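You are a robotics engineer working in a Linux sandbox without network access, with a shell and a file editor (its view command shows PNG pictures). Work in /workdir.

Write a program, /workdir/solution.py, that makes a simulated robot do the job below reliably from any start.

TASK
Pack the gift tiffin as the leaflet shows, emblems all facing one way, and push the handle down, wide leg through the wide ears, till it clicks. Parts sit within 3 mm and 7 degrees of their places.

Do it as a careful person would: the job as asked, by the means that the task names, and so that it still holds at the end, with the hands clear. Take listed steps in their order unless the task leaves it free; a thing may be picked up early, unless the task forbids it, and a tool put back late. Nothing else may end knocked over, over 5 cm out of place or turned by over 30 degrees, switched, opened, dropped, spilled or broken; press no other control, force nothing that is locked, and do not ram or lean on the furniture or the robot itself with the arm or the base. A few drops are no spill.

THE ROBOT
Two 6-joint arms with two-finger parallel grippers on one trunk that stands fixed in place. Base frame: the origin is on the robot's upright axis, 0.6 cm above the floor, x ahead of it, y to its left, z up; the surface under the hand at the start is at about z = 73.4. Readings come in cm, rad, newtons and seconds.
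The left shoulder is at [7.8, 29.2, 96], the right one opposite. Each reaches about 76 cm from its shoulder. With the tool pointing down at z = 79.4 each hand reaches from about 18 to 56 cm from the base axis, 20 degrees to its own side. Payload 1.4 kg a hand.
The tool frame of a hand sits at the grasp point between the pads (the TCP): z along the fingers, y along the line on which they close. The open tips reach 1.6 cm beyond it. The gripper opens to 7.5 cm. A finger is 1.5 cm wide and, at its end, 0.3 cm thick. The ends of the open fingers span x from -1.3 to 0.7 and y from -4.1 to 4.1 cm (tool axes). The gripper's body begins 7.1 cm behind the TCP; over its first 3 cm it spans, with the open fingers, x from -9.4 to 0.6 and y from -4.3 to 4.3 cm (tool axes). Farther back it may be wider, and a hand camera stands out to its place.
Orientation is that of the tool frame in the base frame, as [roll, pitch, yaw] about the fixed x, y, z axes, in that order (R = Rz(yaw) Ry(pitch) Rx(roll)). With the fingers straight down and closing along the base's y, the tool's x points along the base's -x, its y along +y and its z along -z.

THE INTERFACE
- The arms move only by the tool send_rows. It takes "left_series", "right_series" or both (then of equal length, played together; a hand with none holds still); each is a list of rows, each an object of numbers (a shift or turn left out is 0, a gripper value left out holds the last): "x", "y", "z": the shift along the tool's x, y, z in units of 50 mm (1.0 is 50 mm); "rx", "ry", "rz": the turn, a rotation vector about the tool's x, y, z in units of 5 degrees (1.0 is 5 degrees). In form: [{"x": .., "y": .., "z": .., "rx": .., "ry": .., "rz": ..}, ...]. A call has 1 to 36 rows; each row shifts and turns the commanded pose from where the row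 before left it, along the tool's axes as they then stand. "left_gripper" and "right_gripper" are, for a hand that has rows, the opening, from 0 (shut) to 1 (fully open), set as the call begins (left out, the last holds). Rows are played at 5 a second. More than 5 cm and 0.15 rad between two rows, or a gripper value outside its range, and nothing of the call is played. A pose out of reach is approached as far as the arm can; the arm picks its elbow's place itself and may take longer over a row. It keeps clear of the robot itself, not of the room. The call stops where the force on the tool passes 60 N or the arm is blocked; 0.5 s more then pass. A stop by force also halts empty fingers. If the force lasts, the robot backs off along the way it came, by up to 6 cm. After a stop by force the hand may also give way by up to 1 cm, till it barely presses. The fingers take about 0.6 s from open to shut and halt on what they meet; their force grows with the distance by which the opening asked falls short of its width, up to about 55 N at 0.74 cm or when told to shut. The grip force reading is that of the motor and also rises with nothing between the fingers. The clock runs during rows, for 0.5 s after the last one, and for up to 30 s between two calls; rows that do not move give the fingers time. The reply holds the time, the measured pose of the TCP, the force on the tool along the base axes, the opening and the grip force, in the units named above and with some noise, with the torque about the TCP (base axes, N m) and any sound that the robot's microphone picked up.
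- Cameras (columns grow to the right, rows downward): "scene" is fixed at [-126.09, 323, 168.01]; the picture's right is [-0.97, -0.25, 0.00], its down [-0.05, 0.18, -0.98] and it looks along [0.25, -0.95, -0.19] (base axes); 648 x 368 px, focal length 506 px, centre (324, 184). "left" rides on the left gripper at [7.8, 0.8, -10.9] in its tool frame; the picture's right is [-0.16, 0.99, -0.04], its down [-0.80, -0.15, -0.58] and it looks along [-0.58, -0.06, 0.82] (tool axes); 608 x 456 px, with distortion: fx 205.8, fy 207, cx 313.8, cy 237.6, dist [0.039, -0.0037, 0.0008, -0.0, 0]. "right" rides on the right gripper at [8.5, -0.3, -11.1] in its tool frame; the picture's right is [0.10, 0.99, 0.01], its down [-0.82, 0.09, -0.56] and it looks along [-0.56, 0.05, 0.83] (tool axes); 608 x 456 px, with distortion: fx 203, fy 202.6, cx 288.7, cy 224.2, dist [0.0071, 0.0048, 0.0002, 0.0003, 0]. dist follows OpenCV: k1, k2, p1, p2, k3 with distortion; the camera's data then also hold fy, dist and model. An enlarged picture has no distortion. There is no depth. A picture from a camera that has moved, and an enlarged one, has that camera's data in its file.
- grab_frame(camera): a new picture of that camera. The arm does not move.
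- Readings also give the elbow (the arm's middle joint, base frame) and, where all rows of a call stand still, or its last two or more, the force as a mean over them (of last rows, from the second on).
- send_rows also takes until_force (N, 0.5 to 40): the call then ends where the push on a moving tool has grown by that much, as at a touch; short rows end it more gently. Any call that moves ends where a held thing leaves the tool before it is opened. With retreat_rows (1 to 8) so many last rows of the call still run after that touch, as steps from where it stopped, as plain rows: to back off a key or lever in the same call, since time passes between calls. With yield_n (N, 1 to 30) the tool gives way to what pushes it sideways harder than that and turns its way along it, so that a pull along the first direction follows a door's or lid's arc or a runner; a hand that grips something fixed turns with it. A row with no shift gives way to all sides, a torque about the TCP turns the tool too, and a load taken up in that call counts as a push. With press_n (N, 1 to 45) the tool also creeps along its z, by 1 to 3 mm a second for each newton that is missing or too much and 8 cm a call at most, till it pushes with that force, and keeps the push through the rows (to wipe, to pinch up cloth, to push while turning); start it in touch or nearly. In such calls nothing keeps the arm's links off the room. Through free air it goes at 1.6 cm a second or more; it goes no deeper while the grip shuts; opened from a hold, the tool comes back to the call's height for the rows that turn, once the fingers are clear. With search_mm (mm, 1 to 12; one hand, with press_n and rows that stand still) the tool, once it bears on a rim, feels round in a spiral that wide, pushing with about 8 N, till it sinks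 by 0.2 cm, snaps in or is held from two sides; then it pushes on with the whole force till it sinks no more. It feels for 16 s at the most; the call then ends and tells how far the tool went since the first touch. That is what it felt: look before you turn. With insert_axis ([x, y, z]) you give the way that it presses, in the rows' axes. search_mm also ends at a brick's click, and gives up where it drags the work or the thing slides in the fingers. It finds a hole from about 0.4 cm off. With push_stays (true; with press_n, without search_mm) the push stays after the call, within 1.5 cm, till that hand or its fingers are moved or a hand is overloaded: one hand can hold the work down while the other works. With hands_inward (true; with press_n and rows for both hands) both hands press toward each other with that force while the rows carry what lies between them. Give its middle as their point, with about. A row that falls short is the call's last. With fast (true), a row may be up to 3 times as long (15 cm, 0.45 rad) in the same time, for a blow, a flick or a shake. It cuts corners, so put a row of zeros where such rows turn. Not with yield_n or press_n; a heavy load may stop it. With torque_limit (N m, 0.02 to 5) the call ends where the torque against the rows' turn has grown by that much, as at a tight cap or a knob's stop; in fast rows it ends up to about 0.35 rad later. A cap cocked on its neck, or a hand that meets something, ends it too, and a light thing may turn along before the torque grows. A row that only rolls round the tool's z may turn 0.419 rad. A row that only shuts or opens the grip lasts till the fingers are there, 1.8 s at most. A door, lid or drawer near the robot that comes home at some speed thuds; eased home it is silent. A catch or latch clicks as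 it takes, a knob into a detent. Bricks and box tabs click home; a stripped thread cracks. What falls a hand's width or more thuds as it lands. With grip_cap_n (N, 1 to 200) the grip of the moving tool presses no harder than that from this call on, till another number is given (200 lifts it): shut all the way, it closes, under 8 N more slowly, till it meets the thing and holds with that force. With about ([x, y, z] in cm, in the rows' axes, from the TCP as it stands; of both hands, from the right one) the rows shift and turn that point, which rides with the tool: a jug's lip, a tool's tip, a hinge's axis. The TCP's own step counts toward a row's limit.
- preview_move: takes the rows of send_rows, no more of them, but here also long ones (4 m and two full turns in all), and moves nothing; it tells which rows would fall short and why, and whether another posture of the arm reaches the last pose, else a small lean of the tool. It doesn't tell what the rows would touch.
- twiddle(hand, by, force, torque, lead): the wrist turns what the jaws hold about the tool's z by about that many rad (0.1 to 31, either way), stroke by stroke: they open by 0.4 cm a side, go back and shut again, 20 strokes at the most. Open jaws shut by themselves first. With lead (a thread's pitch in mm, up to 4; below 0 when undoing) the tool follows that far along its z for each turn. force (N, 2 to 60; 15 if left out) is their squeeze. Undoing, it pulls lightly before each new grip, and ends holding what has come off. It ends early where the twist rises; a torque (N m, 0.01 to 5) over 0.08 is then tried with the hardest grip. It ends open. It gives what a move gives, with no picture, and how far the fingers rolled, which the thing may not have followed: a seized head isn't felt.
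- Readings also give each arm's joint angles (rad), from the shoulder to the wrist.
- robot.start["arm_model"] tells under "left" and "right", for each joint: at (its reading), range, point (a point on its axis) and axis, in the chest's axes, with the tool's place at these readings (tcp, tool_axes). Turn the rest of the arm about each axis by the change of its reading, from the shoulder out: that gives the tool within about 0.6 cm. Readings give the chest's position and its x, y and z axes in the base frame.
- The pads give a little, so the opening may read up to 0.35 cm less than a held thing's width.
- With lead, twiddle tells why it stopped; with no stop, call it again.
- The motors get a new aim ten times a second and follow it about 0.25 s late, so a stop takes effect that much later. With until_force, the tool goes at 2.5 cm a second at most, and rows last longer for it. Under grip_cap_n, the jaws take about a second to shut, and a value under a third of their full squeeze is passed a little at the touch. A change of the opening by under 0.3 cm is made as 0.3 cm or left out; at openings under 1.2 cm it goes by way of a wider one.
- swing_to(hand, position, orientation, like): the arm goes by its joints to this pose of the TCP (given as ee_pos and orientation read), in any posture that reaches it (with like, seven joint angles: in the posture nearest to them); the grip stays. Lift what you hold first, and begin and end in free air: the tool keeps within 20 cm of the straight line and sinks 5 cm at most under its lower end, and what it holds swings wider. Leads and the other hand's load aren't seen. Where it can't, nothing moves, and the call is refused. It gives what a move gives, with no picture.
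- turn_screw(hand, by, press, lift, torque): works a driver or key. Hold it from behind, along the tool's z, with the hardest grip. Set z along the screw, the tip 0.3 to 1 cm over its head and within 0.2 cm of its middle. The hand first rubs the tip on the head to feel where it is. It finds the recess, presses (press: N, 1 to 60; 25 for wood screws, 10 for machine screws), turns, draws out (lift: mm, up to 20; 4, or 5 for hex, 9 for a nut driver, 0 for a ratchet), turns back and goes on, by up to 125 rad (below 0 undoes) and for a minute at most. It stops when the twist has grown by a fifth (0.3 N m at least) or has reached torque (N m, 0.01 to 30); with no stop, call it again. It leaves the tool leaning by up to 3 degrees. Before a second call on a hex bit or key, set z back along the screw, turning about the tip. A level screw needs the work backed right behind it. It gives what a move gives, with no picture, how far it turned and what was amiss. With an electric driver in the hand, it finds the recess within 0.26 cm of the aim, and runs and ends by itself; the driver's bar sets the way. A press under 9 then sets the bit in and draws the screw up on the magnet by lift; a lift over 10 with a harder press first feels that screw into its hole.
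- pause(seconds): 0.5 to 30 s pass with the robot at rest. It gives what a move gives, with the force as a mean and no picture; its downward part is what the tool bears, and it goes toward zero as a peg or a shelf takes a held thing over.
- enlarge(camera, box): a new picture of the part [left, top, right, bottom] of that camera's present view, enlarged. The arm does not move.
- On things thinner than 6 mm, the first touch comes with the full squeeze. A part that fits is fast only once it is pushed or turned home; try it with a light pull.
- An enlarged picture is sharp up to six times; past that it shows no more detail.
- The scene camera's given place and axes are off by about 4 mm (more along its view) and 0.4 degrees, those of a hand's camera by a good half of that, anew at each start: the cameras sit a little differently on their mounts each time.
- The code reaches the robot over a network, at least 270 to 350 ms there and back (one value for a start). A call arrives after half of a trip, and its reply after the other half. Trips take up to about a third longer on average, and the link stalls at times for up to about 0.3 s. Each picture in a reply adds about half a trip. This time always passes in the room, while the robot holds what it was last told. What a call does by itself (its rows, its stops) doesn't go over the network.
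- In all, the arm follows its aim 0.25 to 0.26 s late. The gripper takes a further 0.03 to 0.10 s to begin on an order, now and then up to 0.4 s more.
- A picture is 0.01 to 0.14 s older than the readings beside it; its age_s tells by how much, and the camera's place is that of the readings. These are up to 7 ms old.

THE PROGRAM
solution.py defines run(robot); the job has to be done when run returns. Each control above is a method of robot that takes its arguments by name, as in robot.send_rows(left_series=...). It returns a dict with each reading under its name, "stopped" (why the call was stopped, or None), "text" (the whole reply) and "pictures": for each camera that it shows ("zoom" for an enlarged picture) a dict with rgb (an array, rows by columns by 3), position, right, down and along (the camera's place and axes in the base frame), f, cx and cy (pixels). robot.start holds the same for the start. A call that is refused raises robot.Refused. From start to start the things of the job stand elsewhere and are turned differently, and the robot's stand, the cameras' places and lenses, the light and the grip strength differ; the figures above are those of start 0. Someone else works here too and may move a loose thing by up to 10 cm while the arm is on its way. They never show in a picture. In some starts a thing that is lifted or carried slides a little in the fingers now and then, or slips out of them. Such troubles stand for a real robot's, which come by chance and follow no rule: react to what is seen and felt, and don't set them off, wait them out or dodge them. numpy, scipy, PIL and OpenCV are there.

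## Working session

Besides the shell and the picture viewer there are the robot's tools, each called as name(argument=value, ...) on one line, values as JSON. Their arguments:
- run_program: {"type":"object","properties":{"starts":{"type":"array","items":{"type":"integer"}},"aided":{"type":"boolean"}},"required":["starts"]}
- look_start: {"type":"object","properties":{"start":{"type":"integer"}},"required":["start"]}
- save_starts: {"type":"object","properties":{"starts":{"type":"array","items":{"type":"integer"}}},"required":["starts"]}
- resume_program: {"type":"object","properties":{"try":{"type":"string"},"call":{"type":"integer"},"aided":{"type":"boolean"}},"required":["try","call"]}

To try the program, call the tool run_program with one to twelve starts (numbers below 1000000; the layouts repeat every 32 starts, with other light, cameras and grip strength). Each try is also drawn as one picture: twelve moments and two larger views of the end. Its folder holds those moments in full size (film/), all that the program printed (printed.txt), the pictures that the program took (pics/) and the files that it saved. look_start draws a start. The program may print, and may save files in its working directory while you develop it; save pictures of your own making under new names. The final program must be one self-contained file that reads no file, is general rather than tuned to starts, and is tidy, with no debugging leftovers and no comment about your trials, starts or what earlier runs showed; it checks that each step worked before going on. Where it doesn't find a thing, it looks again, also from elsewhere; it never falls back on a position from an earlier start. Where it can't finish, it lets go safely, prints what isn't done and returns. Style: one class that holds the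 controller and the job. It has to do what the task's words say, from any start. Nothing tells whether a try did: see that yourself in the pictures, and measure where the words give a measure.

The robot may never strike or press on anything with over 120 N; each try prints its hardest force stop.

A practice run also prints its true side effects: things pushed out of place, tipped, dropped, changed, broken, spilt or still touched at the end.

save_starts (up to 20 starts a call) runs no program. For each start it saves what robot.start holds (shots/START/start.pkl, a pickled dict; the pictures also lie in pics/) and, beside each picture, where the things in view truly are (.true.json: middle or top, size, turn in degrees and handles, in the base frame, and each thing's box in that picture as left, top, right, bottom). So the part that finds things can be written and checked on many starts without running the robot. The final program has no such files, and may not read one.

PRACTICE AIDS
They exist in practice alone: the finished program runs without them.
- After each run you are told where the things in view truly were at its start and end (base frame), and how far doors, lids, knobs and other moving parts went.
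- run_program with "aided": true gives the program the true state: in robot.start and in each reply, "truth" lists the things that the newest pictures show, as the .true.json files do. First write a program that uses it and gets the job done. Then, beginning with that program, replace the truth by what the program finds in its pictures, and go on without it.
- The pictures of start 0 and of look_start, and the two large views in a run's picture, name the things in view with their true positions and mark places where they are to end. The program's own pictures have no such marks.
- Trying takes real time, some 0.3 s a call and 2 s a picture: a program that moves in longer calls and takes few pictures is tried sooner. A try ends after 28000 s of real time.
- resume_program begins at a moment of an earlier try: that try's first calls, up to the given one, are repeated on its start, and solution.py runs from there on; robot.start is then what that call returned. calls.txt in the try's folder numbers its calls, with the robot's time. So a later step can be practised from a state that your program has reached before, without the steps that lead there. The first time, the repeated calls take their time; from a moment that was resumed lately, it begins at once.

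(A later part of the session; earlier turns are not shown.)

```bash
cd /workdir && cat dev/harness.py build.sh dev/ed.py dev/fits.py dev/simplan.py
```

```text
# ================================================================ DEV HARNESS
import pickle as _pk, time as _time, traceback as _tb, os as _os, sys as _sys
np.set_printoptions(precision=2, suppress=True, linewidth=200)
_KEY = {"deep tin": "deep", "first choco tub": "choco", "second choco tub": "choco", "yellow tin": "yellow", "cheese tub": "cheese",
        "red tin": "red", "jam tub": "jam", "lid": "lid", "handle": "handle"}
_H = Record(n=0, truth=[], clock=0.0, pic=0, job=None, fits=[], depth=0)


def _f(v, d=2):
    return "[" + " ".join(("%." + str(d) + "f") % x for x in np.ravel(v)) + "]"


def _say(*a):
    with open("trace.txt", "a") as f:
        print("%4d %4.0f" % (_H.n, _H.clock), " " * _H.depth, *a, file=f)


class _Proxy:
    def __init__(s, robot):
        s.r, s.start, s.Refused = robot, robot.start, robot.Refused
        s.f = open("log.pkl", "wb") if "offline" not in vars(robot) else None
        s.keep("start", {}, robot.start)

    def keep(s, name, k, r):
        if s.f:
            _pk.dump((name, k, r), s.f)
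            s.f.flush()
        _H.clock = r.get("clock", _H.clock)
        if r.get("pictures"):
            _H.truth = r.get("truth") or []
            if isinstance(_H.truth, dict):
                _H.truth = _H.truth.get("things", [])

    def __getattr__(s, name):
        def call(**k):
            _H.n += 1
            try:
                r = getattr(s.r, name)(**k)
            except s.Refused as e:
                s.keep(name, k, {"refused": str(e)})
                raise
            s.keep(name, k, r)
            for l in r.get("text", "").split("\n"):
                if "heard" in l or "out of reach" in l or "stopped" in l:
                    _say("!!", l[:200])
            return r
        return call


def _true(thing, pose):
    c = [t for t in _H.truth if _KEY[thing.name] in t["name"] and "stand" not in t["name"]]
    if not c:
        return ""
    h = thing.shape.height
    mid = apply(pose, [0, 0, h / 2 * _H.job.scale])[0]
    t = min(c, key=lambda t: norm(t["centre"] - mid))
    e = "" if thing.shape.turns is None else " dyaw %.1f" % ((yaw_of(pose) / DEG - t["yaw"] + 180) % 360 - 180)
    return "ERR" + _f(mid - t["centre"]) + e + (" tilt %s" % t["tilt"] if t.get("tilt") else "")


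def _wrap(name, after=None, before=None, deep=0):
    if not hasattr(TiffinPacker, name):
        return
    old = getattr(TiffinPacker, name)

    def new(self, *a, **k):
        _H.job = self
        if before:
            before(self, *a, **k)
        _H.depth += deep
        try:
            r = old(self, *a, **k)
        except RuntimeError as e:
            if not hasattr(e, "said"):
                e.said = 1
                _say("RAISE in", name, e)
            raise
        finally:
            _H.depth -= deep
        if after:
            after(self, r, *a, **k)
        return r
    setattr(TiffinPacker, name, new)


_fit_shape = fit_shape


def fit_shape(view, shape, guesses, reach, lean, above, rough=False, **k):
    fit = _fit_shape(view, shape, guesses, reach, lean, above, rough, **k)
    _H.fit = fit
    if not rough:
        im = (255 * (view.rgb[:, :, ::-1] / max(np.percentile(view.rgb, 99), 100)).clip(0, 1) ** .7 * (.75 + .25 * view.clear[..., None])).astype(np.uint8)
        im = np.ascontiguousarray(im)
        e = outline(view, shape, fit.pose, above)
        z = view.focal / e.seen[:, 2].clip(3)
        o, s = nearest_edges(view, e, max(1.5, .04 * z.mean()))
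        for u, g, c in zip(e.pixels, (s > 0) & (abs(o) < np.maximum(.06 * z, 1.4)), pixels_at(view.clear, e.pixels)):
            cv2.circle(im, tuple(int(x) for x in np.rint(u * 16).clip(-1e6, 1e6)), 20, (255, 128, 0) if not c else (0, 255, 0) if g else (0, 0, 255), -1, cv2.LINE_AA, 4)
        _H.pic += 1
        cv2.imwrite("fit_%04d_%03d.jpg" % (_H.n, _H.pic), im[::-1, ::-1])
    return fit


def _ps(P):
    return _f(P[:3, 3]) + " y%.1f l%.1f" % (yaw_of(P) / DEG, lean_of(P) / DEG)


def _fs():
    f = _H.fit
    return "sup %.2f sh %.2f" % (f.support, f.shown) + (" lead %.0f" % f.lead if hasattr(f, "lead") else "")


def _save(self, *a, **k):
    d = {k: v for k, v in vars(self).items() if k != "robot"}
    shapes = {id(v): n for n, v in globals().items() if isinstance(v, Record) and n.isupper() and n[0] != "_"}
    with open("state_%04d.pkl" % _H.n, "wb") as f:
        p = _pk.Pickler(f)
        p.persistent_id = lambda o: shapes.get(id(o))
        p.dump(d)


_wrap("measure", lambda s, r, view, thing, *a, **k: _say("see" if r else "NOT", view.arm.name[0], thing.name, _fs(), *([
    "#%d" % thing.spot, _ps(thing.pose), "mf %.0f/%d s%.3f t%.2f" % (s.misfit, len(s.sightings), s.scale, s.table), _true(thing, thing.pose)] if r else [])))
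_wrap("measure_load", lambda s, r, view, *a, **k: _say("load", view.arm.load.name, _fs(), _ps(view.arm.load.pose), "moved",
      _f(difference(view.arm.hold, _H.hold) / [1, 1, 1, DEG, DEG, DEG]), "w%.2f" % s.width(view.arm), _true(view.arm.load, view.arm.load.pose)),
      lambda s, view, *a, **k: setattr(_H, "hold", view.arm.hold))
_wrap("settle", lambda s, r, arm, goal, *a, **k: _say("settled in", _H.n - _H.n0, _f(s.miss(arm, goal) / [1, 1, 1, DEG, DEG, DEG]), "F", _f(s.reading[arm.name + "_ft_force"], 0)),
      lambda s, *a, **k: setattr(_H, "n0", _H.n))
_wrap("step", lambda s, r, arm, goal, *a, **k: _say("   .", _f(s.miss(arm, goal) / [1, 1, 1, DEG, DEG, DEG]), "z%.1f" % goal[2, 3], "F", _f(s.reading[arm.name + "_ft_force"], 0), "w%.2f" % s.width(arm)))
_wrap("travel", lambda s, r, arm, goal, *a, **k: _say("went", arm.name[0], _f(goal[:3, 3], 1), "q", _f(arm.wanted), "miss", _f(s.miss(arm, goal) / [1, 1, 1, DEG, DEG, DEG], 1)))
_wrap("pick", None, lambda s, thing, plan: _say("PICK", thing.name, plan.arm.name, "cost %.1f tilt %.0f" % (plan.cost, 180 - lean_of(thing.pose @ plan.grasp) / DEG), "to", _ps(plan.goal)), 1)
_wrap("choose_site", lambda s, r: _say("SITE", _ps(r), "model", _f(s.model[:2], 3), *[_f(s.model[a.columns] * ([1e3] * 6 + [1e4] * 6 + [10] * 6 + [1e3] * 3), 0) for a in s.arms]))
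_wrap("is_seated", lambda s, r, thing, base: s.is_on(thing, base) and _say("SEATED" if r else "UNSEATED", thing.name, _f(difference(thing.pose, s.seat_of(thing, base))[:3]), "yaw %.1f lean %.1f" % ((yaw_of(thing.pose) - yaw_of(base.pose)) / DEG, lean_of(thing.pose) / DEG)))
_wrap("follow", lambda s, r, arm, *a, **k: _sys._getframe(2).f_code.co_name == "press" and _say("push", _f(s.miss(arm, s.aim(arm)) / [1, 1, 1, DEG, DEG, DEG]), _f(s.reading[arm.name + "_ft_force"], 0)))


def _count(s):
    _H.troubles = getattr(_H, "troubles", 0) + 1
    if _H.troubles > MAX_TROUBLES:
        raise SystemExit


MAX_TROUBLES = 5
_wrap("recover", None, _count)
_wrap("advance", None, _save)
for _n in "search put_down stack thread press let_go recover centre nudge".split():
    _wrap(_n, None, lambda s, *a, _n=_n, **k: _say(_n.upper()), 1)
for _n in "bring look route send follow".split():
    _wrap(_n)
def _tints(s, r):
    _H.truth = [t for c in ("scene",) for t in s.robot.grab_frame(camera=c).get("truth", [])]
    print("FOUND", *["%s%s%s" % (t.name[:3], _f(t.pose[:2, 3], 0), "" if t.shape.turns is None else "%.0f/%.0f" % (yaw_of(t.pose) / DEG, t.lead)) for t in s.things], "calls", _H.n, "mf %.0f/%d" % (s.misfit, len(s.sightings)))
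    if SURVEY_ONLY:
        raise SystemExit


SURVEY_ONLY = False
_wrap("tell_apart", _tints)
_run = run
RESUME = None


def run(robot):
    proxy = _Proxy(robot)
    t = _time.process_time()
    try:
        if RESUME:
            job = TiffinPacker.__new__(TiffinPacker)
            u = _pk.Unpickler(__import__("io").BytesIO(__import__("zlib").decompress(__import__("base64").b64decode(RESUME[1]))))
            u.persistent_load = lambda n: globals()[n]
            vars(job).update(u.load(), robot=proxy)
            _H.n = RESUME[0]
            job.pack()
        else:
            _run(proxy)
    except SystemExit:
        return
    except Exception:
        print("EXC", repr(_sys.exc_info()[1]), [(f.name, f.lineno) for f in _tb.extract_tb(_sys.exc_info()[2]) if f.name != "new"])
    _say("END cpu %.0f" % (_time.process_time() - t))
#!/bin/sh
# build.sh [dev [state.pkl]]
cd /workdir
cat src/*.py > solution.py
[ "$1" = dev ] && cat dev/harness.py >> solution.py
[ -n "$2" ] && python3 - "$2" <<'P' >> solution.py
import sys,zlib,base64
print("RESUME = %d, %r"%(int(sys.argv[1][-8:-4]),base64.b64encode(zlib.compress(open(sys.argv[1],'rb').read()))))
P
python3 -c "import ast;ast.parse(open('solution.py').read())"; wc solution.py
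def sub(p,*pairs):
    import glob
    p=glob.glob('/workdir/src/'+p+'*.py')[0] if len(p)==1 else '/workdir/'+p
    s=open(p).read()
    for a,b in zip(pairs[::2],pairs[1::2]):
        if isinstance(a,tuple):
            assert s.count(a[0])==1,(a,s.count(a[0]))
            i=s.index(a[0]);j=s.index(a[1],i+1) if a[1] else len(s);s=s[:i]+b+s[j:]
        else:
            assert s.count(a)==1,(a,s.count(a));s=s.replace(a,b)
    open(p,'w').write(s)
"""fits.py RUN from to [cols width]: sheet of fit overlays;  raw pictures with RAW=1"""
import sys,glob,cv2,os,pickle
from sheet import sheet,lab
def log(run):
    f=open(glob.glob(f'/workdir/runs/{run}/log.pkl')[0],'rb')
    while True:
        try: yield pickle.load(f)
        except EOFError: return
if __name__=='__main__':
    run=sys.argv[1];sel=eval(sys.argv[2]);cols=int(sys.argv[3]) if len(sys.argv)>3 else 4;w=int(sys.argv[4]) if len(sys.argv)>4 else 400
    if os.environ.get('RAW'): ims=[lab(p['rgb'][::-1,::-1,::-1],i) for i,(n,k,r) in enumerate(log(run)) if i in sel for p in r.get('pictures',{}).values()]
    else: ims=[lab(cv2.imread(f),f[-12:-8]) for f in sorted(glob.glob(f'/workdir/runs/{run}/fit_*.jpg')) if int(f[-12:-8]) in sel]
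    sheet(ims,cols,(w,w*3//4));print(len(ims))
"""ideal kinematic run of the planner over the layouts"""
from lib import *
from lay import *
from multiprocessing import Pool
import traceback
cv2.setNumThreads(1)
KEY=['deep','choco','choco','yellow','cheese','red','jam','lid','handle']
class Sim(TiffinPacker):
    def __init__(s,n,jit=0):
        s.n=n;s.t=0;s.log=[];rng=np.random.default_rng(n);r=start(n%32);TiffinPacker.__init__(s,Record(start=r,send_rows=s.rows,Refused=KeyError));s.reading=dict(r);L=layout(n)
        if sum('choco' in t['name'] for t in L)<2: t=dict([t for t in L if 'choco' in t['name']][0]);t['centre']=[t['centre'][0]+1,-33,0];L.append(t)
        s.model[0]=np.log([t for t in L if 'handle' in t['name']][0]['size'][2]/16.45);s.model[1]=min(t['foot_top_z'][0] for t in L)-74
        s.L=[]
        for k in KEY:
            t=[t for t in L if k in t['name']][0];L.remove(t);s.L.append(true_pose(t))
        if n>=32:
            for a in s.arms:s.model[a.columns[:6]]=rng.normal(size=6)*np.array(ARM_DOUBT[:6])*.8
            for k in (0,3,5): s.L[k]=s.L[k]@turn(Z,rng.uniform(0,6.3))
    def seat_camera(s,arm): pass
    def recover(s): raise ValueError
    def survey(s,first=False):
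        if s.surveyed: return
        s.surveyed=True
        for i,(th,P) in enumerate(zip(s.things,s.L)):
            th.pose=P;th.lost=False;th.lead=50;s.spots.append(Record(pose=P));s.footing.append(i)
        s.stand=8
    def look(s,*a,**k): s.t+=.5
    def rows(s,**k):
        for a in s.arms:
            if a.name+'_series' in k:
                R=k[a.name+'_series'];s.t+=.85+.2*len(R)
                for r in R: assert norm([r.get(c,0) for c in 'xyz'])<.99 and norm([r.get('r'+c,0) for c in 'xyz'])*5*DEG<.149,r
                T=joint_frames(a.name,a.command)[-1];s.reading[a.name+'_ee_pos']=T[:3,3];s.reading[a.name+'_orientation']=Rotation.from_matrix(T[:3,:3]).as_euler('xyz')
                if a.name+'_gripper' in k: s.reading[a.name+'_gripper_width']=max(k[a.name+'_gripper']*7.5,getattr(s,'w',0))
        return {**s.reading,'stopped':None,'text':'heard: snap' if s.things[7].packed else '','heard':'snap' if s.things[7].packed else ''}
    def pick(s,thing,plan):
        s.w={'tin':.35,'tub':5.3,'lid':2,'handle':1.9}[thing.shape.kind];T=thing.pose@plan.grasp
        s.log.append('%s:%s%.0f/%.0f'%(thing.name[:3],plan.arm.name[0],plan.cost,180-lean_of(T)/DEG)+('p%.0f'%(np.arcsin(plan.grasp[0,2])/DEG) if thing.shape is HANDLE else ''));TiffinPacker.pick(s,thing,plan)
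    def press(s,h):
        p=s.plan_press(h.pose,s.room([h]));s.log.append('P%s%.0f'%(p.arm.name[0],180-lean_of(p.tool)/DEG));TiffinPacker.press(s,h)
    def choose_site(s):
        S=TiffinPacker.choose_site(s);s.log.append('(%.0f,%.0f,%.0f)'%(*S[:2,3],yaw_of(S)/DEG));return S
def one(n):
    import io,contextlib
    s=Sim(n);t0=time.time();e='';buf=io.StringIO()
    with contextlib.redirect_stdout(buf):
        try:s.pack()
        except RuntimeError as x:e='!! '+str(x)+' '+traceback.format_exc().split('in ')[-2][:12].split()[0]
        except ValueError:e='!!'
        except Exception:e='EXC '+repr(sys.exc_info()[1])[:80]+str([f.lineno for f in traceback.extract_tb(sys.exc_info()[2])])
    return '%d %ds %dc '%(n,s.t,time.time()-t0)+' '.join(s.log)+' '+e+' '.join(l for l in buf.getvalue().split('\n') if 'Trouble' in l or 'Not done' in l)[:300]
if __name__=='__main__':
    for l in Pool(2).imap(one,eval(sys.argv[1])):print(l,flush=True)
```

```bash
cd /workdir && grep -v "   \. " runs/021_start0/trace.txt | cut -c1-170 | sed -n '28,150p'
```

```text
  32   51  see r second choco tub sup 0.98 sh 1.00 #1 [36.48 27.99 74.24] y-2.7 l0.0 mf 98/21 s0.975 t74.23 ERR[-8.82 34.29 0.75]
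  33   58  went r [40.4 -34.1 102.6] q [-0.00 0.00 0.13 1.01 -0.00 -1.22] miss [0.3 -0.0 0.1 0.1 -0.6 0.4]
  34   58  see r cheese tub sup 0.93 sh 1.00 #5 [46.48 -25.29 74.00] y3.2 l0.0 mf 99/22 s0.982 t73.99 ERR[-15.82 -45.59 0.52]
  35   58  SITE [40.00 11.00 73.99] y-39.7 l0.0 model [-0.018 -0.013] [0 -20 -7 68 -12 -16 0 2 4 1 0 -0 2 -1 -2 0 0 -0 -5 -8 -0] [2 -7 3 56 -9 14 0 -0 0 0 0 -0 -2 1 2 -0 
  35   58  PICK deep tin left cost 1.4 tilt 20 to [40.00 11.00 73.99] y-39.7 l0.0
  38   88   went l [38.7 9.9 86.9] q [-0.52 0.38 0.25 0.60 -0.20 0.65] miss [0.1 -0.3 -0.0 -0.3 -0.4 -0.7]
  39   88   see l deep tin sup 0.90 sh 0.91 lead 28 #2 [43.29 11.13 73.68] y-83.0 l0.2 mf 104/23 s0.986 t73.69 ERR[-1.60 -0.37 0.18] dyaw 0.0
  41   91   see l deep tin sup 0.91 sh 0.88 lead 25 #2 [43.33 11.19 73.64] y-82.9 l0.2 mf 106/24 s0.987 t73.65 ERR[-1.56 -0.30 0.14] dyaw 0.1
  42   94   settled in 1 [-0.03 -0.00 -0.04 -0.23 0.20 -0.09] F [0 -1 3]
  44   97   settled in 1 [0.03 0.00 0.04 -0.26 0.22 -0.03] F [-0 -0 2]
  48  103   load deep tin sup 0.97 sh 0.81 lead 25 [43.50 11.32 79.68] y-82.7 l2.7 moved [-0.17 0.28 -0.22 -3.01 -0.53 0.79] w0.38 ERR[-1.37 -0.23 0.28] dyaw -0.7 tilt 3
  48  103  PUT_DOWN
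  49  109   went l [37.7 7.2 86.8] q [-0.61 0.38 0.25 0.54 0.02 -0.17] miss [0.2 0.1 0.1 0.0 -0.6 1.3]
  50  109   load deep tin sup 0.96 sh 0.81 lead 19 [39.73 10.95 79.83] y-40.9 l0.7 moved [0.00 -0.02 0.00 0.13 -0.00 -0.01] w0.38 ERR[-1.32 -0.15 0.33] dyaw 0.1 tilt 1
  51  112   settled in 1 [0.01 0.09 -0.24 0.23 -0.48 1.00] F [-0 -0 1]
  53  116   LET_GO
  56  120   see l deep tin sup 0.90 sh 1.00 lead 28 #9 [40.04 10.95 73.71] y-40.7 l0.0 mf 107/25 s0.987 t73.67 ERR[-1.35 -0.15 0.21] dyaw -0.7
  56  120  PICK first choco tub left cost 2.2 tilt 14 to [40.04 10.95 74.14] y-40.7 l0.0
  57  125   went l [43.2 -6.3 83.6] q [-0.78 1.07 -0.80 1.00 0.03 -0.05] miss [-0.4 0.1 -0.2 0.9 0.2 -0.1]
  58  125   see l first choco tub sup 0.97 sh 1.00 #0 [43.73 -6.52 73.66] y4.9 l0.0 mf 109/26 s0.989 t73.61 ERR[-1.57 -0.22 0.19]
  60  128   see l first choco tub sup 0.99 sh 1.00 #0 [43.69 -6.54 73.65] y5.0 l0.0 mf 109/27 s0.989 t73.62 ERR[-1.61 -0.23 0.19]
  61  130   settled in 1 [0.08 -0.07 0.09 -0.35 -0.73 0.44] F [-2 2 3]
  63  134   settled in 1 [0.02 0.04 -0.01 -0.43 -0.65 0.47] F [-4 5 2]
  67  141   load first choco tub sup 0.97 sh 0.78 [43.71 -6.55 79.51] y4.9 l0.3 moved [-0.10 -0.02 -0.03 -0.05 0.21 0.01] w5.28 ERR[-1.49 -0.25 0.35]
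  67  141  STACK
  68  145   went l [39.7 11.2 88.8] q [-0.51 0.43 0.08 0.77 0.02 -0.04] miss [-0.2 -0.1 -0.2 -0.9 -1.0 0.1]
  69  145   load first choco tub sup 0.87 sh 0.78 [40.46 10.96 85.08] y19.2 l2.2 moved [-0.18 -0.01 0.20 -0.47 0.59 0.11] w5.28 ERR[-1.10 -0.09 0.22] tilt 1
  69  145   see l deep tin sup 0.87 sh 0.74 lead 17 #9 [40.14 11.02 73.62] y-40.7 l0.1 mf 110/28 s0.989 t73.61 ERR[-1.26 -0.08 0.13] dyaw -0.7
  70  148   settled in 1 [-0.12 -0.05 -0.12 -0.22 0.24 0.07] F [4 -3 1]
  71  148   load first choco tub sup 0.86 sh 0.78 [40.25 11.08 83.17] y19.3 l0.4 moved [0.02 -0.00 -0.02 0.18 0.39 -0.05] w5.28 ERR[-1.04 -0.13 0.20] tilt 1
  71  148   see l deep tin sup 0.88 sh 0.75 lead 20 #9 [40.13 10.96 73.63] y-40.7 l0.1 mf 110/29 s0.989 t73.61 ERR[-1.27 -0.13 0.14] dyaw -0.7
  83  170   settled in 8 [0.02 -0.00 0.04 0.16 0.47 0.12] F [-2 2 -1]
  83  170   LET_GO
  86  175  CENTRE
  87  181   went l [39.5 8.3 89.1] q [-0.69 0.69 -0.31 1.19 0.08 0.88] miss [-0.0 0.3 0.0 1.1 0.5 0.0]
  88  181   see l deep tin sup 0.89 sh 1.00 lead 31 #10 [40.01 10.92 73.64] y-41.0 l0.0 mf 111/30 s0.989 t73.61 ERR[-1.39 -0.17 0.15] dyaw -1.0
  88  181   see l first choco tub sup 0.99 sh 1.00 #11 [39.86 11.13 74.51] y19.3 l0.3 mf 111/31 s0.989 t73.61 ERR[-1.44 -0.07 0.64]
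  88  181   UNSEATED first choco tub [-0.14 0.21 0.43] yaw 60.3 lean 0.3
  88  181   NUDGE
  91  200    went r [39.6 10.7 84.1] q [0.73 0.97 -0.54 0.73 0.40 0.26] miss [-0.3 -0.1 -0.2 -0.3 1.2 -0.1]
  95  207    settled in 4 [0.13 0.13 0.23 0.10 -0.03 -0.20] F [5 4 0]
  97  211    settled in 2 [0.07 -0.04 -0.08 -0.30 -0.35 -0.23] F [-4 -5 2]
 103  220    settled in 5 [-0.03 -0.04 0.00 -2.70 -0.88 0.11] F [6 8 2]
 105  228   went r [37.2 8.0 94.4] q [0.88 0.77 -0.66 1.06 0.01 -0.01] miss [-0.4 0.5 1.1 -0.1 -0.6 0.2]
 106  228   see r deep tin sup 0.89 sh 1.00 lead 38 #12 [40.50 9.86 73.54] y-39.0 l0.0 mf 112/32 s0.990 t73.53 ERR[-1.50 0.16 0.06] dyaw -1.0
 106  228   see r first choco tub sup 0.92 sh 0.54 #13 [40.98 9.63 73.72] y19.3 l0.9 mf 112/33 s0.990 t73.53 ERR[-1.30 0.32 -0.14]
 106  228   UNSEATED first choco tub [0.48 -0.22 -0.26] yaw 58.3 lean 0.9
 106  228   NUDGE
 107  233    went r [40.6 9.3 84.0] q [0.98 0.94 -0.50 0.71 -0.38 -0.30] miss [-0.1 1.0 0.6 -0.1 -1.0 0.4]
 111  240    settled in 4 [-0.04 -0.12 0.03 0.00 -0.39 -0.02] F [-3 -3 -0]
 114  245    settled in 3 [-0.03 -0.02 0.05 0.43 -0.33 0.32] F [-6 -9 2]
 121  257    settled in 6 [0.07 -0.05 0.10 0.93 0.33 -0.13] F [5 5 -3]
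 123  264   went r [37.6 7.0 94.3] q [0.85 0.73 -0.61 1.04 0.01 -0.01] miss [0.3 -0.1 0.3 1.2 -0.2 -0.4]
 124  264   see r deep tin sup 0.89 sh 1.00 lead 38 #14 [40.48 9.77 73.54] y-39.5 l0.1 mf 113/34 s0.990 t73.54 ERR[-1.31 -0.03 0.06] dyaw -0.5
 124  264   see r first choco tub sup 0.91 sh 0.53 #15 [40.46 9.90 73.61] y19.3 l1.2 mf 113/35 s0.990 t73.54 ERR[-1.11 0.29 -0.26]
 124  264   SEATED first choco tub [-0.03 0.13 -0.37] yaw 58.8 lean 1.2
 124  264  PICK second choco tub right cost 2.0 tilt 20 to [40.48 9.77 77.05] y-39.5 l0.0
 125  270   went r [46.4 -25.5 83.0] q [0.11 0.50 0.23 0.44 -0.01 0.04] miss [0.4 -0.4 -0.0 0.1 -1.2 -0.5]
 126  270   see r second choco tub sup 0.98 sh 1.00 #5 [47.04 -25.31 73.46] y3.1 l0.0 mf 115/36 s0.990 t73.49 ERR[-1.56 -0.21 -0.01]
 128  273   see r second choco tub sup 0.99 sh 1.00 #5 [47.05 -25.14 73.38] y4.0 l0.1 mf 125/37 s0.991 t73.43 ERR[-1.55 -0.04 -0.09]
 129  276   settled in 1 [-0.01 0.03 -0.01 -0.17 -0.29 0.31] F [-0 -0 2]
 131  279   settled in 1 [-0.01 0.05 0.01 -0.18 -0.28 0.31] F [1 -0 3]
 135  287   load second choco tub sup 0.97 sh 0.76 [47.10 -25.17 79.17] y4.0 l1.2 moved [-0.13 -0.01 0.16 -0.04 1.03 0.02] w5.28 ERR[-1.17 -0.07 0.01]
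 135  287  STACK
 136  292   went r [40.3 9.1 88.3] q [0.85 0.88 -0.63 0.89 0.02 -0.04] miss [-0.2 -0.1 -0.3 -0.4 0.6 1.1]
 137  292   load second choco tub sup 0.93 sh 0.74 [41.01 9.77 85.14] y49.7 l1.0 moved [-0.03 0.00 0.05 0.04 -0.26 -0.02] w5.28 ERR[-1.22 0.05 -0.03] tilt 2
 137  292   see r deep tin sup 0.81 sh 0.86 lead 31 #14 [40.61 9.78 73.48] y-38.7 l0.3 mf 135/38 s0.991 t73.49 ERR[-1.17 -0.03 -0.00] dyaw 0.3
 143  304   settled in 6 [0.24 0.28 0.45 0.38 -0.39 -0.03] F [8 9 0]
 144  304   load second choco tub sup 0.96 sh 0.74 [40.35 9.41 82.52] y51.2 l0.9 moved [0.05 -0.00 -0.06 0.11 0.38 -0.04] w5.28 ERR[-1.04 -0.07 0.35] tilt 1
 144  304   see r deep tin sup 0.85 sh 0.82 lead 34 #14 [40.70 9.81 73.55] y-38.8 l0.2 mf 139/39 s0.991 t73.47 ERR[-1.09 0.00 0.07] dyaw 0.2
 153  320   settled in 6 [-0.00 -0.00 0.09 -0.06 -0.05 -0.10] F [2 4 -1]
 154  322   LET_GO
 157  327  CENTRE
 158  330   went r [37.8 6.9 94.3] q [0.86 0.73 -0.60 1.04 -0.00 0.00] miss [-0.1 -0.1 0.1 -0.5 0.2 -1.2]
 159  330   see r deep tin sup 0.86 sh 0.94 lead 40 #16 [40.69 9.80 73.51] y-38.7 l0.1 mf 140/40 s0.991 t73.48 ERR[-1.11 -0.01 0.02] dyaw 0.3
 159  330   see r second choco tub sup 0.89 sh 0.79 #17 [40.56 9.94 77.19] y51.2 l0.2 mf 140/41 s0.991 t73.48 ERR[-1.14 0.04 0.23]
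 159  330   SEATED second choco tub [-0.13 0.15 0.17] yaw 89.9 lean 0.2
 159  330  PICK yellow tin left cost 2.8 tilt 20 to [40.69 9.80 80.40] y-38.7 l0.0
 161  346   went l [47.6 59.3 83.7] q [0.58 1.05 -0.78 1.20 0.36 -1.43] miss [-0.5 -0.1 -0.1 -0.0 1.0 1.1]
 162  346   see l yellow tin sup 0.91 sh 0.97 lead 28 #7 [51.25 61.66 73.39] y146.8 l0.2 mf 154/42 s0.990 t73.53 ERR[-1.34 0.06 -0.03] dyaw -0.2
 164  349   see l yellow tin sup 0.94 sh 0.91 lead 24 #7 [51.33 61.74 73.38] y146.8 l0.2 mf 160/43 s0.992 t73.50 ERR[-1.26 0.14 -0.04] dyaw -0.2
 165  352   settled in 1 [0.09 0.04 0.02 0.36 -0.22 -0.10] F [-6 -4 1]
 167  356   settled in 1 [-0.03 -0.00 -0.02 0.31 -0.12 -0.06] F [0 0 2]
 171  362   load yellow tin sup 0.96 sh 0.73 lead 20 [51.51 61.92 79.36] y146.6 l1.4 moved [-0.12 -0.08 -0.03 1.16 -1.05 -0.12] w0.34 ERR[-1.11 0.37 0.04] dyaw 0.6 tilt 2
 171  362  STACK
 173  375   went l [44.7 11.9 89.2] q [-0.43 0.52 -0.07 0.80 -0.20 0.76] miss [-0.4 -0.1 -0.4 -0.7 -0.0 -1.0]
 174  375   load yellow tin sup 0.92 sh 0.74 lead 16 [41.07 9.85 85.33] y-37.7 l0.9 moved [0.01 -0.01 -0.03 0.29 0.05 -0.03] w0.34 ERR[-1.41 -0.08 0.01] dyaw 0.3 tilt 1
 174  375   see l deep tin sup 0.85 sh 0.63 lead 20 #16 [40.46 9.75 73.48] y-38.8 l0.1 mf 164/44 s0.992 t73.48 ERR[-1.33 -0.05 -0.00] dyaw 0.2
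 177  382   settled in 3 [-0.01 0.01 0.19 -0.21 -0.14 -0.07] F [1 -0 -4]
 178  382   load yellow tin sup 0.92 sh 0.74 lead 15 [40.44 9.81 82.70] y-38.8 l0.5 moved [0.01 0.01 -0.01 -0.04 0.10 0.01] w0.34 ERR[-1.25 -0.01 0.18] dyaw 0.2 tilt 1
 178  382   see l deep tin sup 0.81 sh 0.58 lead 18 #16 [40.51 9.68 73.49] y-38.8 l0.2 mf 166/45 s0.992 t73.48 ERR[-1.29 -0.11 0.01] dyaw 0.2
 180  387   settled in 2 [-0.01 0.02 0.01 -0.14 0.22 0.11] F [2 0 1]
 182  390   LET_GO
 185  396  SEATED yellow tin [0.00 0.00 0.00] yaw 0.0 lean 0.0
 185  396  PICK cheese tub left cost 2.1 tilt 28 to [40.51 9.68 81.14] y-38.8 l0.0
 186  401   went l [60.3 20.3 82.9] q [-0.19 0.92 -0.46 0.56 0.04 -0.03] miss [0.1 0.4 -0.1 0.2 0.1 1.5]
 187  401   see l cheese tub sup 0.99 sh 1.00 #6 [60.84 20.67 73.40] y6.7 l0.1 mf 181/46 s0.992 t73.50 ERR[-1.45 0.37 -0.07]
 189  404   see l cheese tub sup 0.99 sh 1.00 #6 [60.98 20.68 73.40] y8.0 l0.0 mf 184/47 s0.993 t73.48 ERR[-1.32 0.38 -0.06]
 190  406   settled in 1 [0.02 -0.01 0.05 0.03 -0.11 0.30] F [-9 2 2]
 192  410   settled in 1 [-0.00 0.03 0.02 0.02 -0.04 0.07] F [-3 -0 3]
 196  417   load cheese tub sup 0.98 sh 0.73 [61.23 20.56 79.19] y8.0 l0.7 moved [-0.24 0.02 0.20 -0.14 0.45 0.07] w5.24 ERR[-1.15 0.15 0.03]
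 196  417  STACK
 197  422   went l [39.7 10.3 92.5] q [-0.54 0.20 0.29 0.53 -0.02 0.07] miss [-0.0 -0.1 0.0 -0.1 -0.0 -1.3]
 198  422   load cheese tub sup 0.98 sh 0.70 [40.52 9.81 89.11] y-17.5 l0.5 moved [0.02 -0.00 -0.02 0.02 0.35 -0.01] w5.24 ERR[-1.27 0.10 0.05] tilt 1
 198  422   see l yellow tin sup 0.95 sh 0.76 lead 21 #18 [40.49 9.75 80.36] y-39.3 l0.0 mf 185/48 s0.993 t73.48 ERR[-1.30 0.05 0.04] dyaw -0.3
 200  427   settled in 2 [0.13 -0.07 0.03 -0.07 -0.27 -0.12] F [-3 2 0]
 201  427   load cheese tub sup 0.99 sh 0.70 [40.35 9.79 87.09] y-19.3 l0.3 moved [-0.01 0.00 0.01 -0.00 -0.15 0.00] w5.24 ERR[-1.14 0.19 0.03] tilt 1
 201  427   see l yellow tin sup 0.94 sh 0.73 lead 22 #18 [40.56 9.87 80.35] y-39.2 l0.0 mf 188/49 s0.993 t73.47 ERR[-1.24 0.17 0.03] dyaw -0.2
 205  434   settled in 1 [0.00 -0.04 -0.03 -0.04 -0.16 0.09] F [-1 -1 2]
 205  434   LET_GO
 208  440  CENTRE
 209  447   went l [38.6 7.9 93.2] q [-0.75 0.54 -0.22 1.22 0.09 1.37] miss [-0.1 0.3 0.2 1.0 -0.2 -0.0]
 210  447   see l yellow tin sup 0.91 sh 1.00 lead 31 #19 [40.49 9.96 80.42] y-39.4 l0.0 mf 188/50 s0.993 t73.47 ERR[-1.31 0.26 0.11] dyaw -0.4
 210  447   see l cheese tub sup 0.93 sh 1.00 #20 [40.31 10.11 81.50] y-19.2 l0.5 mf 188/51 s0.993 t73.47 ERR[-1.29 0.39 0.44]
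 210  447   UNSEATED cheese tub [-0.18 0.15 0.33] yaw 20.2 lean 0.5
 210  447   NUDGE
 212  464    went l [38.6 10.9 92.0] q [-0.56 0.59 -0.28 1.34 0.31 -1.43] miss [0.1 0.2 0.3 0.4 -1.1 0.9]
 213  466    settled in 1 [0.01 0.04 0.01 0.60 -0.80 0.44] F [5 -5 0]
 214  468    settled in 1 [-0.01 0.05 -0.07 0.79 -0.58 0.29] F [0 -1 -0]
 217  473    settled in 2 [-0.05 0.01 0.04 0.90 -0.30 0.31] F [-6 4 0]
 220  488   went l [38.6 8.0 93.3] q [-0.75 0.53 -0.21 1.22 0.09 1.37] miss [-0.2 -0.1 0.3 -0.1 -0.2 0.0]
 221  488   see l yellow tin sup 0.92 sh 1.00 lead 29 #21 [40.55 9.85 80.45] y-39.4 l0.0 mf 190/52 s0.994 t73.47 ERR[-1.25 0.15 0.14] dyaw -0.4
 221  488   see l cheese tub sup 0.94 sh 1.00 #22 [40.90 9.68 81.55] y-19.2 l0.8 mf 190/53 s0.994 t73.47 ERR[-1.19 0.26 0.49]
```

```bash
cd /workdir && grep -v "   \. " runs/021_start0/trace.txt | cut -c1-160 | sed -n '151,300p' | grep -v "settled\|went"
```

```text
 221  488   UNSEATED cheese tub [0.34 -0.18 0.35] yaw 20.2 lean 0.8
 221  488   NUDGE
 235  522   see l yellow tin sup 0.92 sh 1.00 lead 32 #23 [40.52 10.01 80.41] y-39.2 l0.0 mf 191/54 s0.994 t73.47 ERR[-1.28 0.31 0.10] dyaw -0.2
 235  522   see l cheese tub sup 0.91 sh 1.00 #24 [40.13 10.18 81.47] y-19.2 l0.7 mf 191/55 s0.994 t73.47 ERR[-1.26 0.36 0.41]
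 235  522   UNSEATED cheese tub [-0.38 0.18 0.32] yaw 20.1 lean 0.7
 235  522   NUDGE
 247  551   see l yellow tin sup 0.91 sh 1.00 lead 30 #25 [40.54 9.94 80.45] y-39.2 l0.0 mf 193/56 s0.994 t73.46 ERR[-1.16 0.24 0.14] dyaw -0.2
 247  551   see l cheese tub sup 0.94 sh 1.00 #26 [40.85 9.76 81.55] y-19.2 l0.8 mf 193/57 s0.994 t73.46 ERR[-1.14 0.34 0.49]
 247  551   UNSEATED cheese tub [0.31 -0.18 0.35] yaw 20.1 lean 0.8
 247  551   NUDGE
 257  578   RAISE in centre the cheese tub is off the middle of its tin
 257  578  RECOVER
 257  578  CENTRE
 259  581   see l yellow tin sup 0.92 sh 1.00 lead 33 #27 [40.45 10.00 80.41] y-39.2 l0.0 mf 193/58 s0.994 t73.46 ERR[-1.25 0.30 0.09] dyaw -0.2
 259  581   see l cheese tub sup 0.95 sh 1.00 #28 [39.91 10.24 81.46] y-19.2 l0.7 mf 193/59 s0.994 t73.46 ERR[-1.29 0.32 0.40]
 259  581   UNSEATED cheese tub [-0.54 0.24 0.31] yaw 20.0 lean 0.7
 259  581   NUDGE
 273  614   see l yellow tin sup 0.93 sh 1.00 lead 29 #29 [39.80 10.52 80.45] y-36.2 l0.0 mf 195/60 s0.995 t73.46 ERR[-1.20 0.32 0.13] dyaw -0.2
 273  614   see l cheese tub sup 0.84 sh 1.00 #30 [40.85 9.36 81.29] y-19.2 l0.4 mf 195/61 s0.995 t73.46 ERR[-1.25 0.27 0.23]
 273  614   UNSEATED cheese tub [1.05 -1.16 0.10] yaw 17.0 lean 0.4
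 273  614   NUDGE
 292  667   see l yellow tin sup 0.91 sh 0.96 lead 25 #31 [40.05 10.02 80.45] y-36.0 l0.0 mf 197/62 s0.995 t73.46 ERR[-1.25 0.12 0.14] dyaw -0.0
 292  667   see l cheese tub sup 0.91 sh 1.00 #32 [39.89 9.92 81.55] y-19.2 l1.1 mf 197/63 s0.995 t73.46 ERR[-1.30 0.25 0.49]
 292  667   SEATED cheese tub [-0.16 -0.10 0.36] yaw 16.8 lean 1.1
 292  667  PICK red tin left cost 1.4 tilt 20 to [40.05 10.02 84.69] y-36.0 l0.0
 294  679   see l red tin sup 0.95 sh 0.92 lead 22 #3 [35.90 45.28 73.41] y34.0 l0.2 mf 199/64 s0.995 t73.43 ERR[-1.20 0.47 0.00] dyaw 0.0
 296  682   see l red tin sup 0.95 sh 0.90 lead 21 #3 [35.92 45.25 73.41] y34.0 l0.2 mf 201/65 s0.994 t73.42 ERR[-1.17 0.45 -0.01] dyaw 0.0
 304  697   load red tin sup 0.96 sh 0.83 lead 26 [35.91 45.29 79.36] y35.0 l1.0 moved [-0.02 0.01 -0.07 -1.21 -0.25 -0.47] w0.38 ERR[-1.07 0.35 0.04] dyaw -0.0
 304  697  STACK
 306  703   load red tin sup 0.96 sh 0.83 lead 22 [40.06 10.09 89.26] y-34.8 l0.2 moved [0.01 -0.00 -0.03 -0.10 0.04 0.00] w0.38 ERR[-1.15 0.19 0.04] dyaw 0.2 t
 306  703   see l yellow tin sup 0.78 sh 0.59 lead 6 #31 [40.10 9.99 80.35] y-36.0 l0.0 mf 201/66 s0.994 t73.42 ERR[-1.20 0.09 0.03] dyaw 0.0
 309  709   load red tin sup 0.97 sh 0.83 lead 23 [39.98 10.02 86.98] y-36.2 l0.2 moved [0.00 -0.00 -0.01 0.02 -0.01 0.01] w0.38 ERR[-1.12 0.21 0.06] dyaw -0.2 
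 309  709   see l yellow tin sup 0.80 sh 0.54 lead 13 #31 [40.11 10.02 80.35] y-36.0 l0.0 mf 202/67 s0.994 t73.42 ERR[-1.19 0.12 0.04] dyaw 0.0
 312  715   LET_GO
 315  721  SEATED red tin [0.00 0.00 0.00] yaw 0.0 lean 0.0
 315  721  PICK jam tub left cost 1.7 tilt 20 to [40.11 10.02 85.33] y-36.0 l0.0
 317  726   see l jam tub sup 0.98 sh 1.00 #1 [36.86 28.51 73.48] y-3.1 l0.1 mf 204/68 s0.993 t73.42 ERR[-1.34 0.30 0.02]
 319  728   see l jam tub sup 0.99 sh 1.00 #1 [36.87 28.44 73.49] y-2.7 l0.1 mf 206/69 s0.993 t73.42 ERR[-1.34 0.24 0.03]
 326  742   load jam tub sup 0.98 sh 0.73 [37.09 28.53 79.56] y-2.7 l0.3 moved [-0.35 0.09 0.06 -0.15 0.09 0.05] w5.28 ERR[-1.20 0.23 0.10]
 326  742  STACK
 328  747   load jam tub sup 0.98 sh 0.73 [39.71 10.20 93.44] y-26.2 l0.7 moved [0.02 -0.00 -0.02 0.30 0.26 -0.12] w5.28 ERR[-1.17 0.30 0.08]
 328  747   see l red tin sup 0.90 sh 0.72 lead 17 #33 [39.99 10.00 84.53] y-36.3 l0.0 mf 207/70 s0.993 t73.42 ERR[-1.21 0.30 0.01] dyaw -0.3
 330  750   load jam tub sup 0.99 sh 0.73 [40.01 9.98 91.32] y-26.2 l0.2 moved [-0.01 0.00 0.02 -0.11 -0.30 0.04] w5.28 ERR[-1.19 0.28 0.06] tilt 1
 330  750   see l red tin sup 0.94 sh 0.72 lead 22 #33 [39.99 9.97 84.54] y-36.4 l0.0 mf 207/71 s0.993 t73.42 ERR[-1.21 0.27 0.03] dyaw -0.4
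 339  766   LET_GO
 342  772  CENTRE
 344  779   see l red tin sup 0.89 sh 1.00 lead 28 #34 [39.94 10.04 84.57] y-36.7 l0.0 mf 207/72 s0.993 t73.42 ERR[-1.26 0.34 0.05] dyaw -0.7
 344  779   see l jam tub sup 0.97 sh 1.00 #35 [39.97 10.10 85.54] y-26.4 l0.4 mf 207/73 s0.993 t73.42 ERR[-1.23 0.39 0.28]
 344  779   SEATED jam tub [0.04 0.06 0.22] yaw 10.3 lean 0.4
 344  779  PICK lid left cost 1.8 tilt 20 to [39.94 10.04 88.80] y-36.7 l0.0
 347  792   see l lid sup 0.99 sh 1.00 #8 [52.15 41.56 73.39] y-12.8 l0.3 mf 213/74 s0.993 t73.41 ERR[-1.25 0.26 -0.02]
 349  795   see l lid sup 1.00 sh 1.00 #8 [52.14 41.56 73.39] y-12.8 l0.2 mf 214/75 s0.993 t73.41 ERR[-1.26 0.25 -0.02]
 356  807   load lid sup 0.93 sh 0.76 [52.16 41.53 79.39] y-12.8 l0.3 moved [0.01 -0.02 -0.06 -0.09 -0.32 0.03] w1.94 ERR[-1.24 0.22 0.18]
 356  807  STACK
 358  813   load lid sup 0.88 sh 0.76 [39.68 10.00 93.62] y-56.4 l0.8 moved [0.01 0.02 -0.01 0.17 0.30 -0.06] w1.94 ERR[-1.30 0.31 0.21] tilt 1
 358  813   see l red tin sup 0.81 sh 0.60 lead 16 #34 [39.93 9.93 84.54] y-36.6 l0.0 mf 216/76 s0.993 t73.41 ERR[-1.27 0.23 0.02] dyaw -0.6
 360  816   load lid sup 0.91 sh 0.75 [39.80 9.78 91.41] y-56.6 l0.1 moved [0.00 0.00 -0.02 -0.16 -0.08 0.06] w1.94 ERR[-1.30 0.28 0.20]
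 360  816   see l red tin sup 0.88 sh 0.56 lead 21 #34 [39.94 9.92 84.53] y-36.5 l0.0 mf 216/77 s0.993 t73.41 ERR[-1.26 0.22 0.02] dyaw -0.5
 363  822   LET_GO
 366  828  SEATED lid [0.00 0.00 0.00] yaw -20.0 lean 0.0
 366  828  PICK handle right cost 3.0 tilt 61 to [39.94 9.92 78.96] y-36.5 l0.0
 370  848   see r handle sup 0.95 sh 0.93 lead 87 #4 [65.69 -5.03 74.03] y-94.1 l1.5 mf 222/78 s0.993 t73.41 ERR[-1.03 0.10 -0.38] dyaw -0.1 tilt 2
 372  851   see r handle sup 0.96 sh 0.90 lead 87 #4 [65.73 -5.32 74.00] y-94.5 l1.6 mf 235/79 s0.993 t73.41 ERR[-0.99 -0.18 -0.41] dyaw -0.5 tilt 2
 382  868   load handle sup 0.92 sh 0.76 lead 97 [65.29 -5.45 79.94] y-94.8 l0.9 moved [-0.01 0.15 -0.18 -0.94 0.29 0.08] w1.86 ERR[-0.99 -0.12 -0.07] dyaw -0.8
 382  868  THREAD
 384  874   load handle sup 0.94 sh 0.75 lead 97 [39.95 9.62 91.54] y-36.4 l0.8 moved [-0.03 0.00 0.03 0.02 -0.16 0.01] w1.86 ERR[-0.96 0.23 0.23] dyaw -0.4 til
 384  874   see r red tin sup 0.83 sh 0.91 lead 9 #36 [40.02 9.79 84.59] y-35.9 l0.0 mf 237/80 s0.993 t73.41 ERR[-1.18 0.09 0.07] dyaw 0.1
 387  879   load handle sup 0.93 sh 0.75 lead 95 [40.09 9.89 90.30] y-36.0 l0.7 moved [-0.01 -0.00 0.01 0.04 -0.05 0.01] w1.86 ERR[-0.99 0.03 -0.01] dyaw -0.0 t
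 387  879   see r red tin sup 0.83 sh 0.92 lead 9 #36 [40.08 9.67 84.56] y-36.6 l0.0 mf 241/81 s0.993 t73.41 ERR[-1.12 -0.03 0.04] dyaw -0.6
 401  904   LET_GO
 404  908   see r handle sup 0.71 sh 0.91 lead 35 #37 [40.11 9.65 78.87] y-36.7 l1.1 mf 241/82 s0.993 t73.41 ERR[-1.14 -0.11 -0.04] dyaw -0.7
 404  908  SEATED handle [0.03 -0.02 -0.12] yaw -0.1 lean 1.1
 404  908  PRESS
 408  929   see l handle sup 0.87 sh 1.00 lead 18 #37 [40.04 9.88 78.88] y-36.6 l0.9 mf 244/83 s0.993 t73.41 ERR[-1.23 0.06 -0.02] dyaw -0.6
 417  944   !! heard: snap
 419  952  END cpu 70
```

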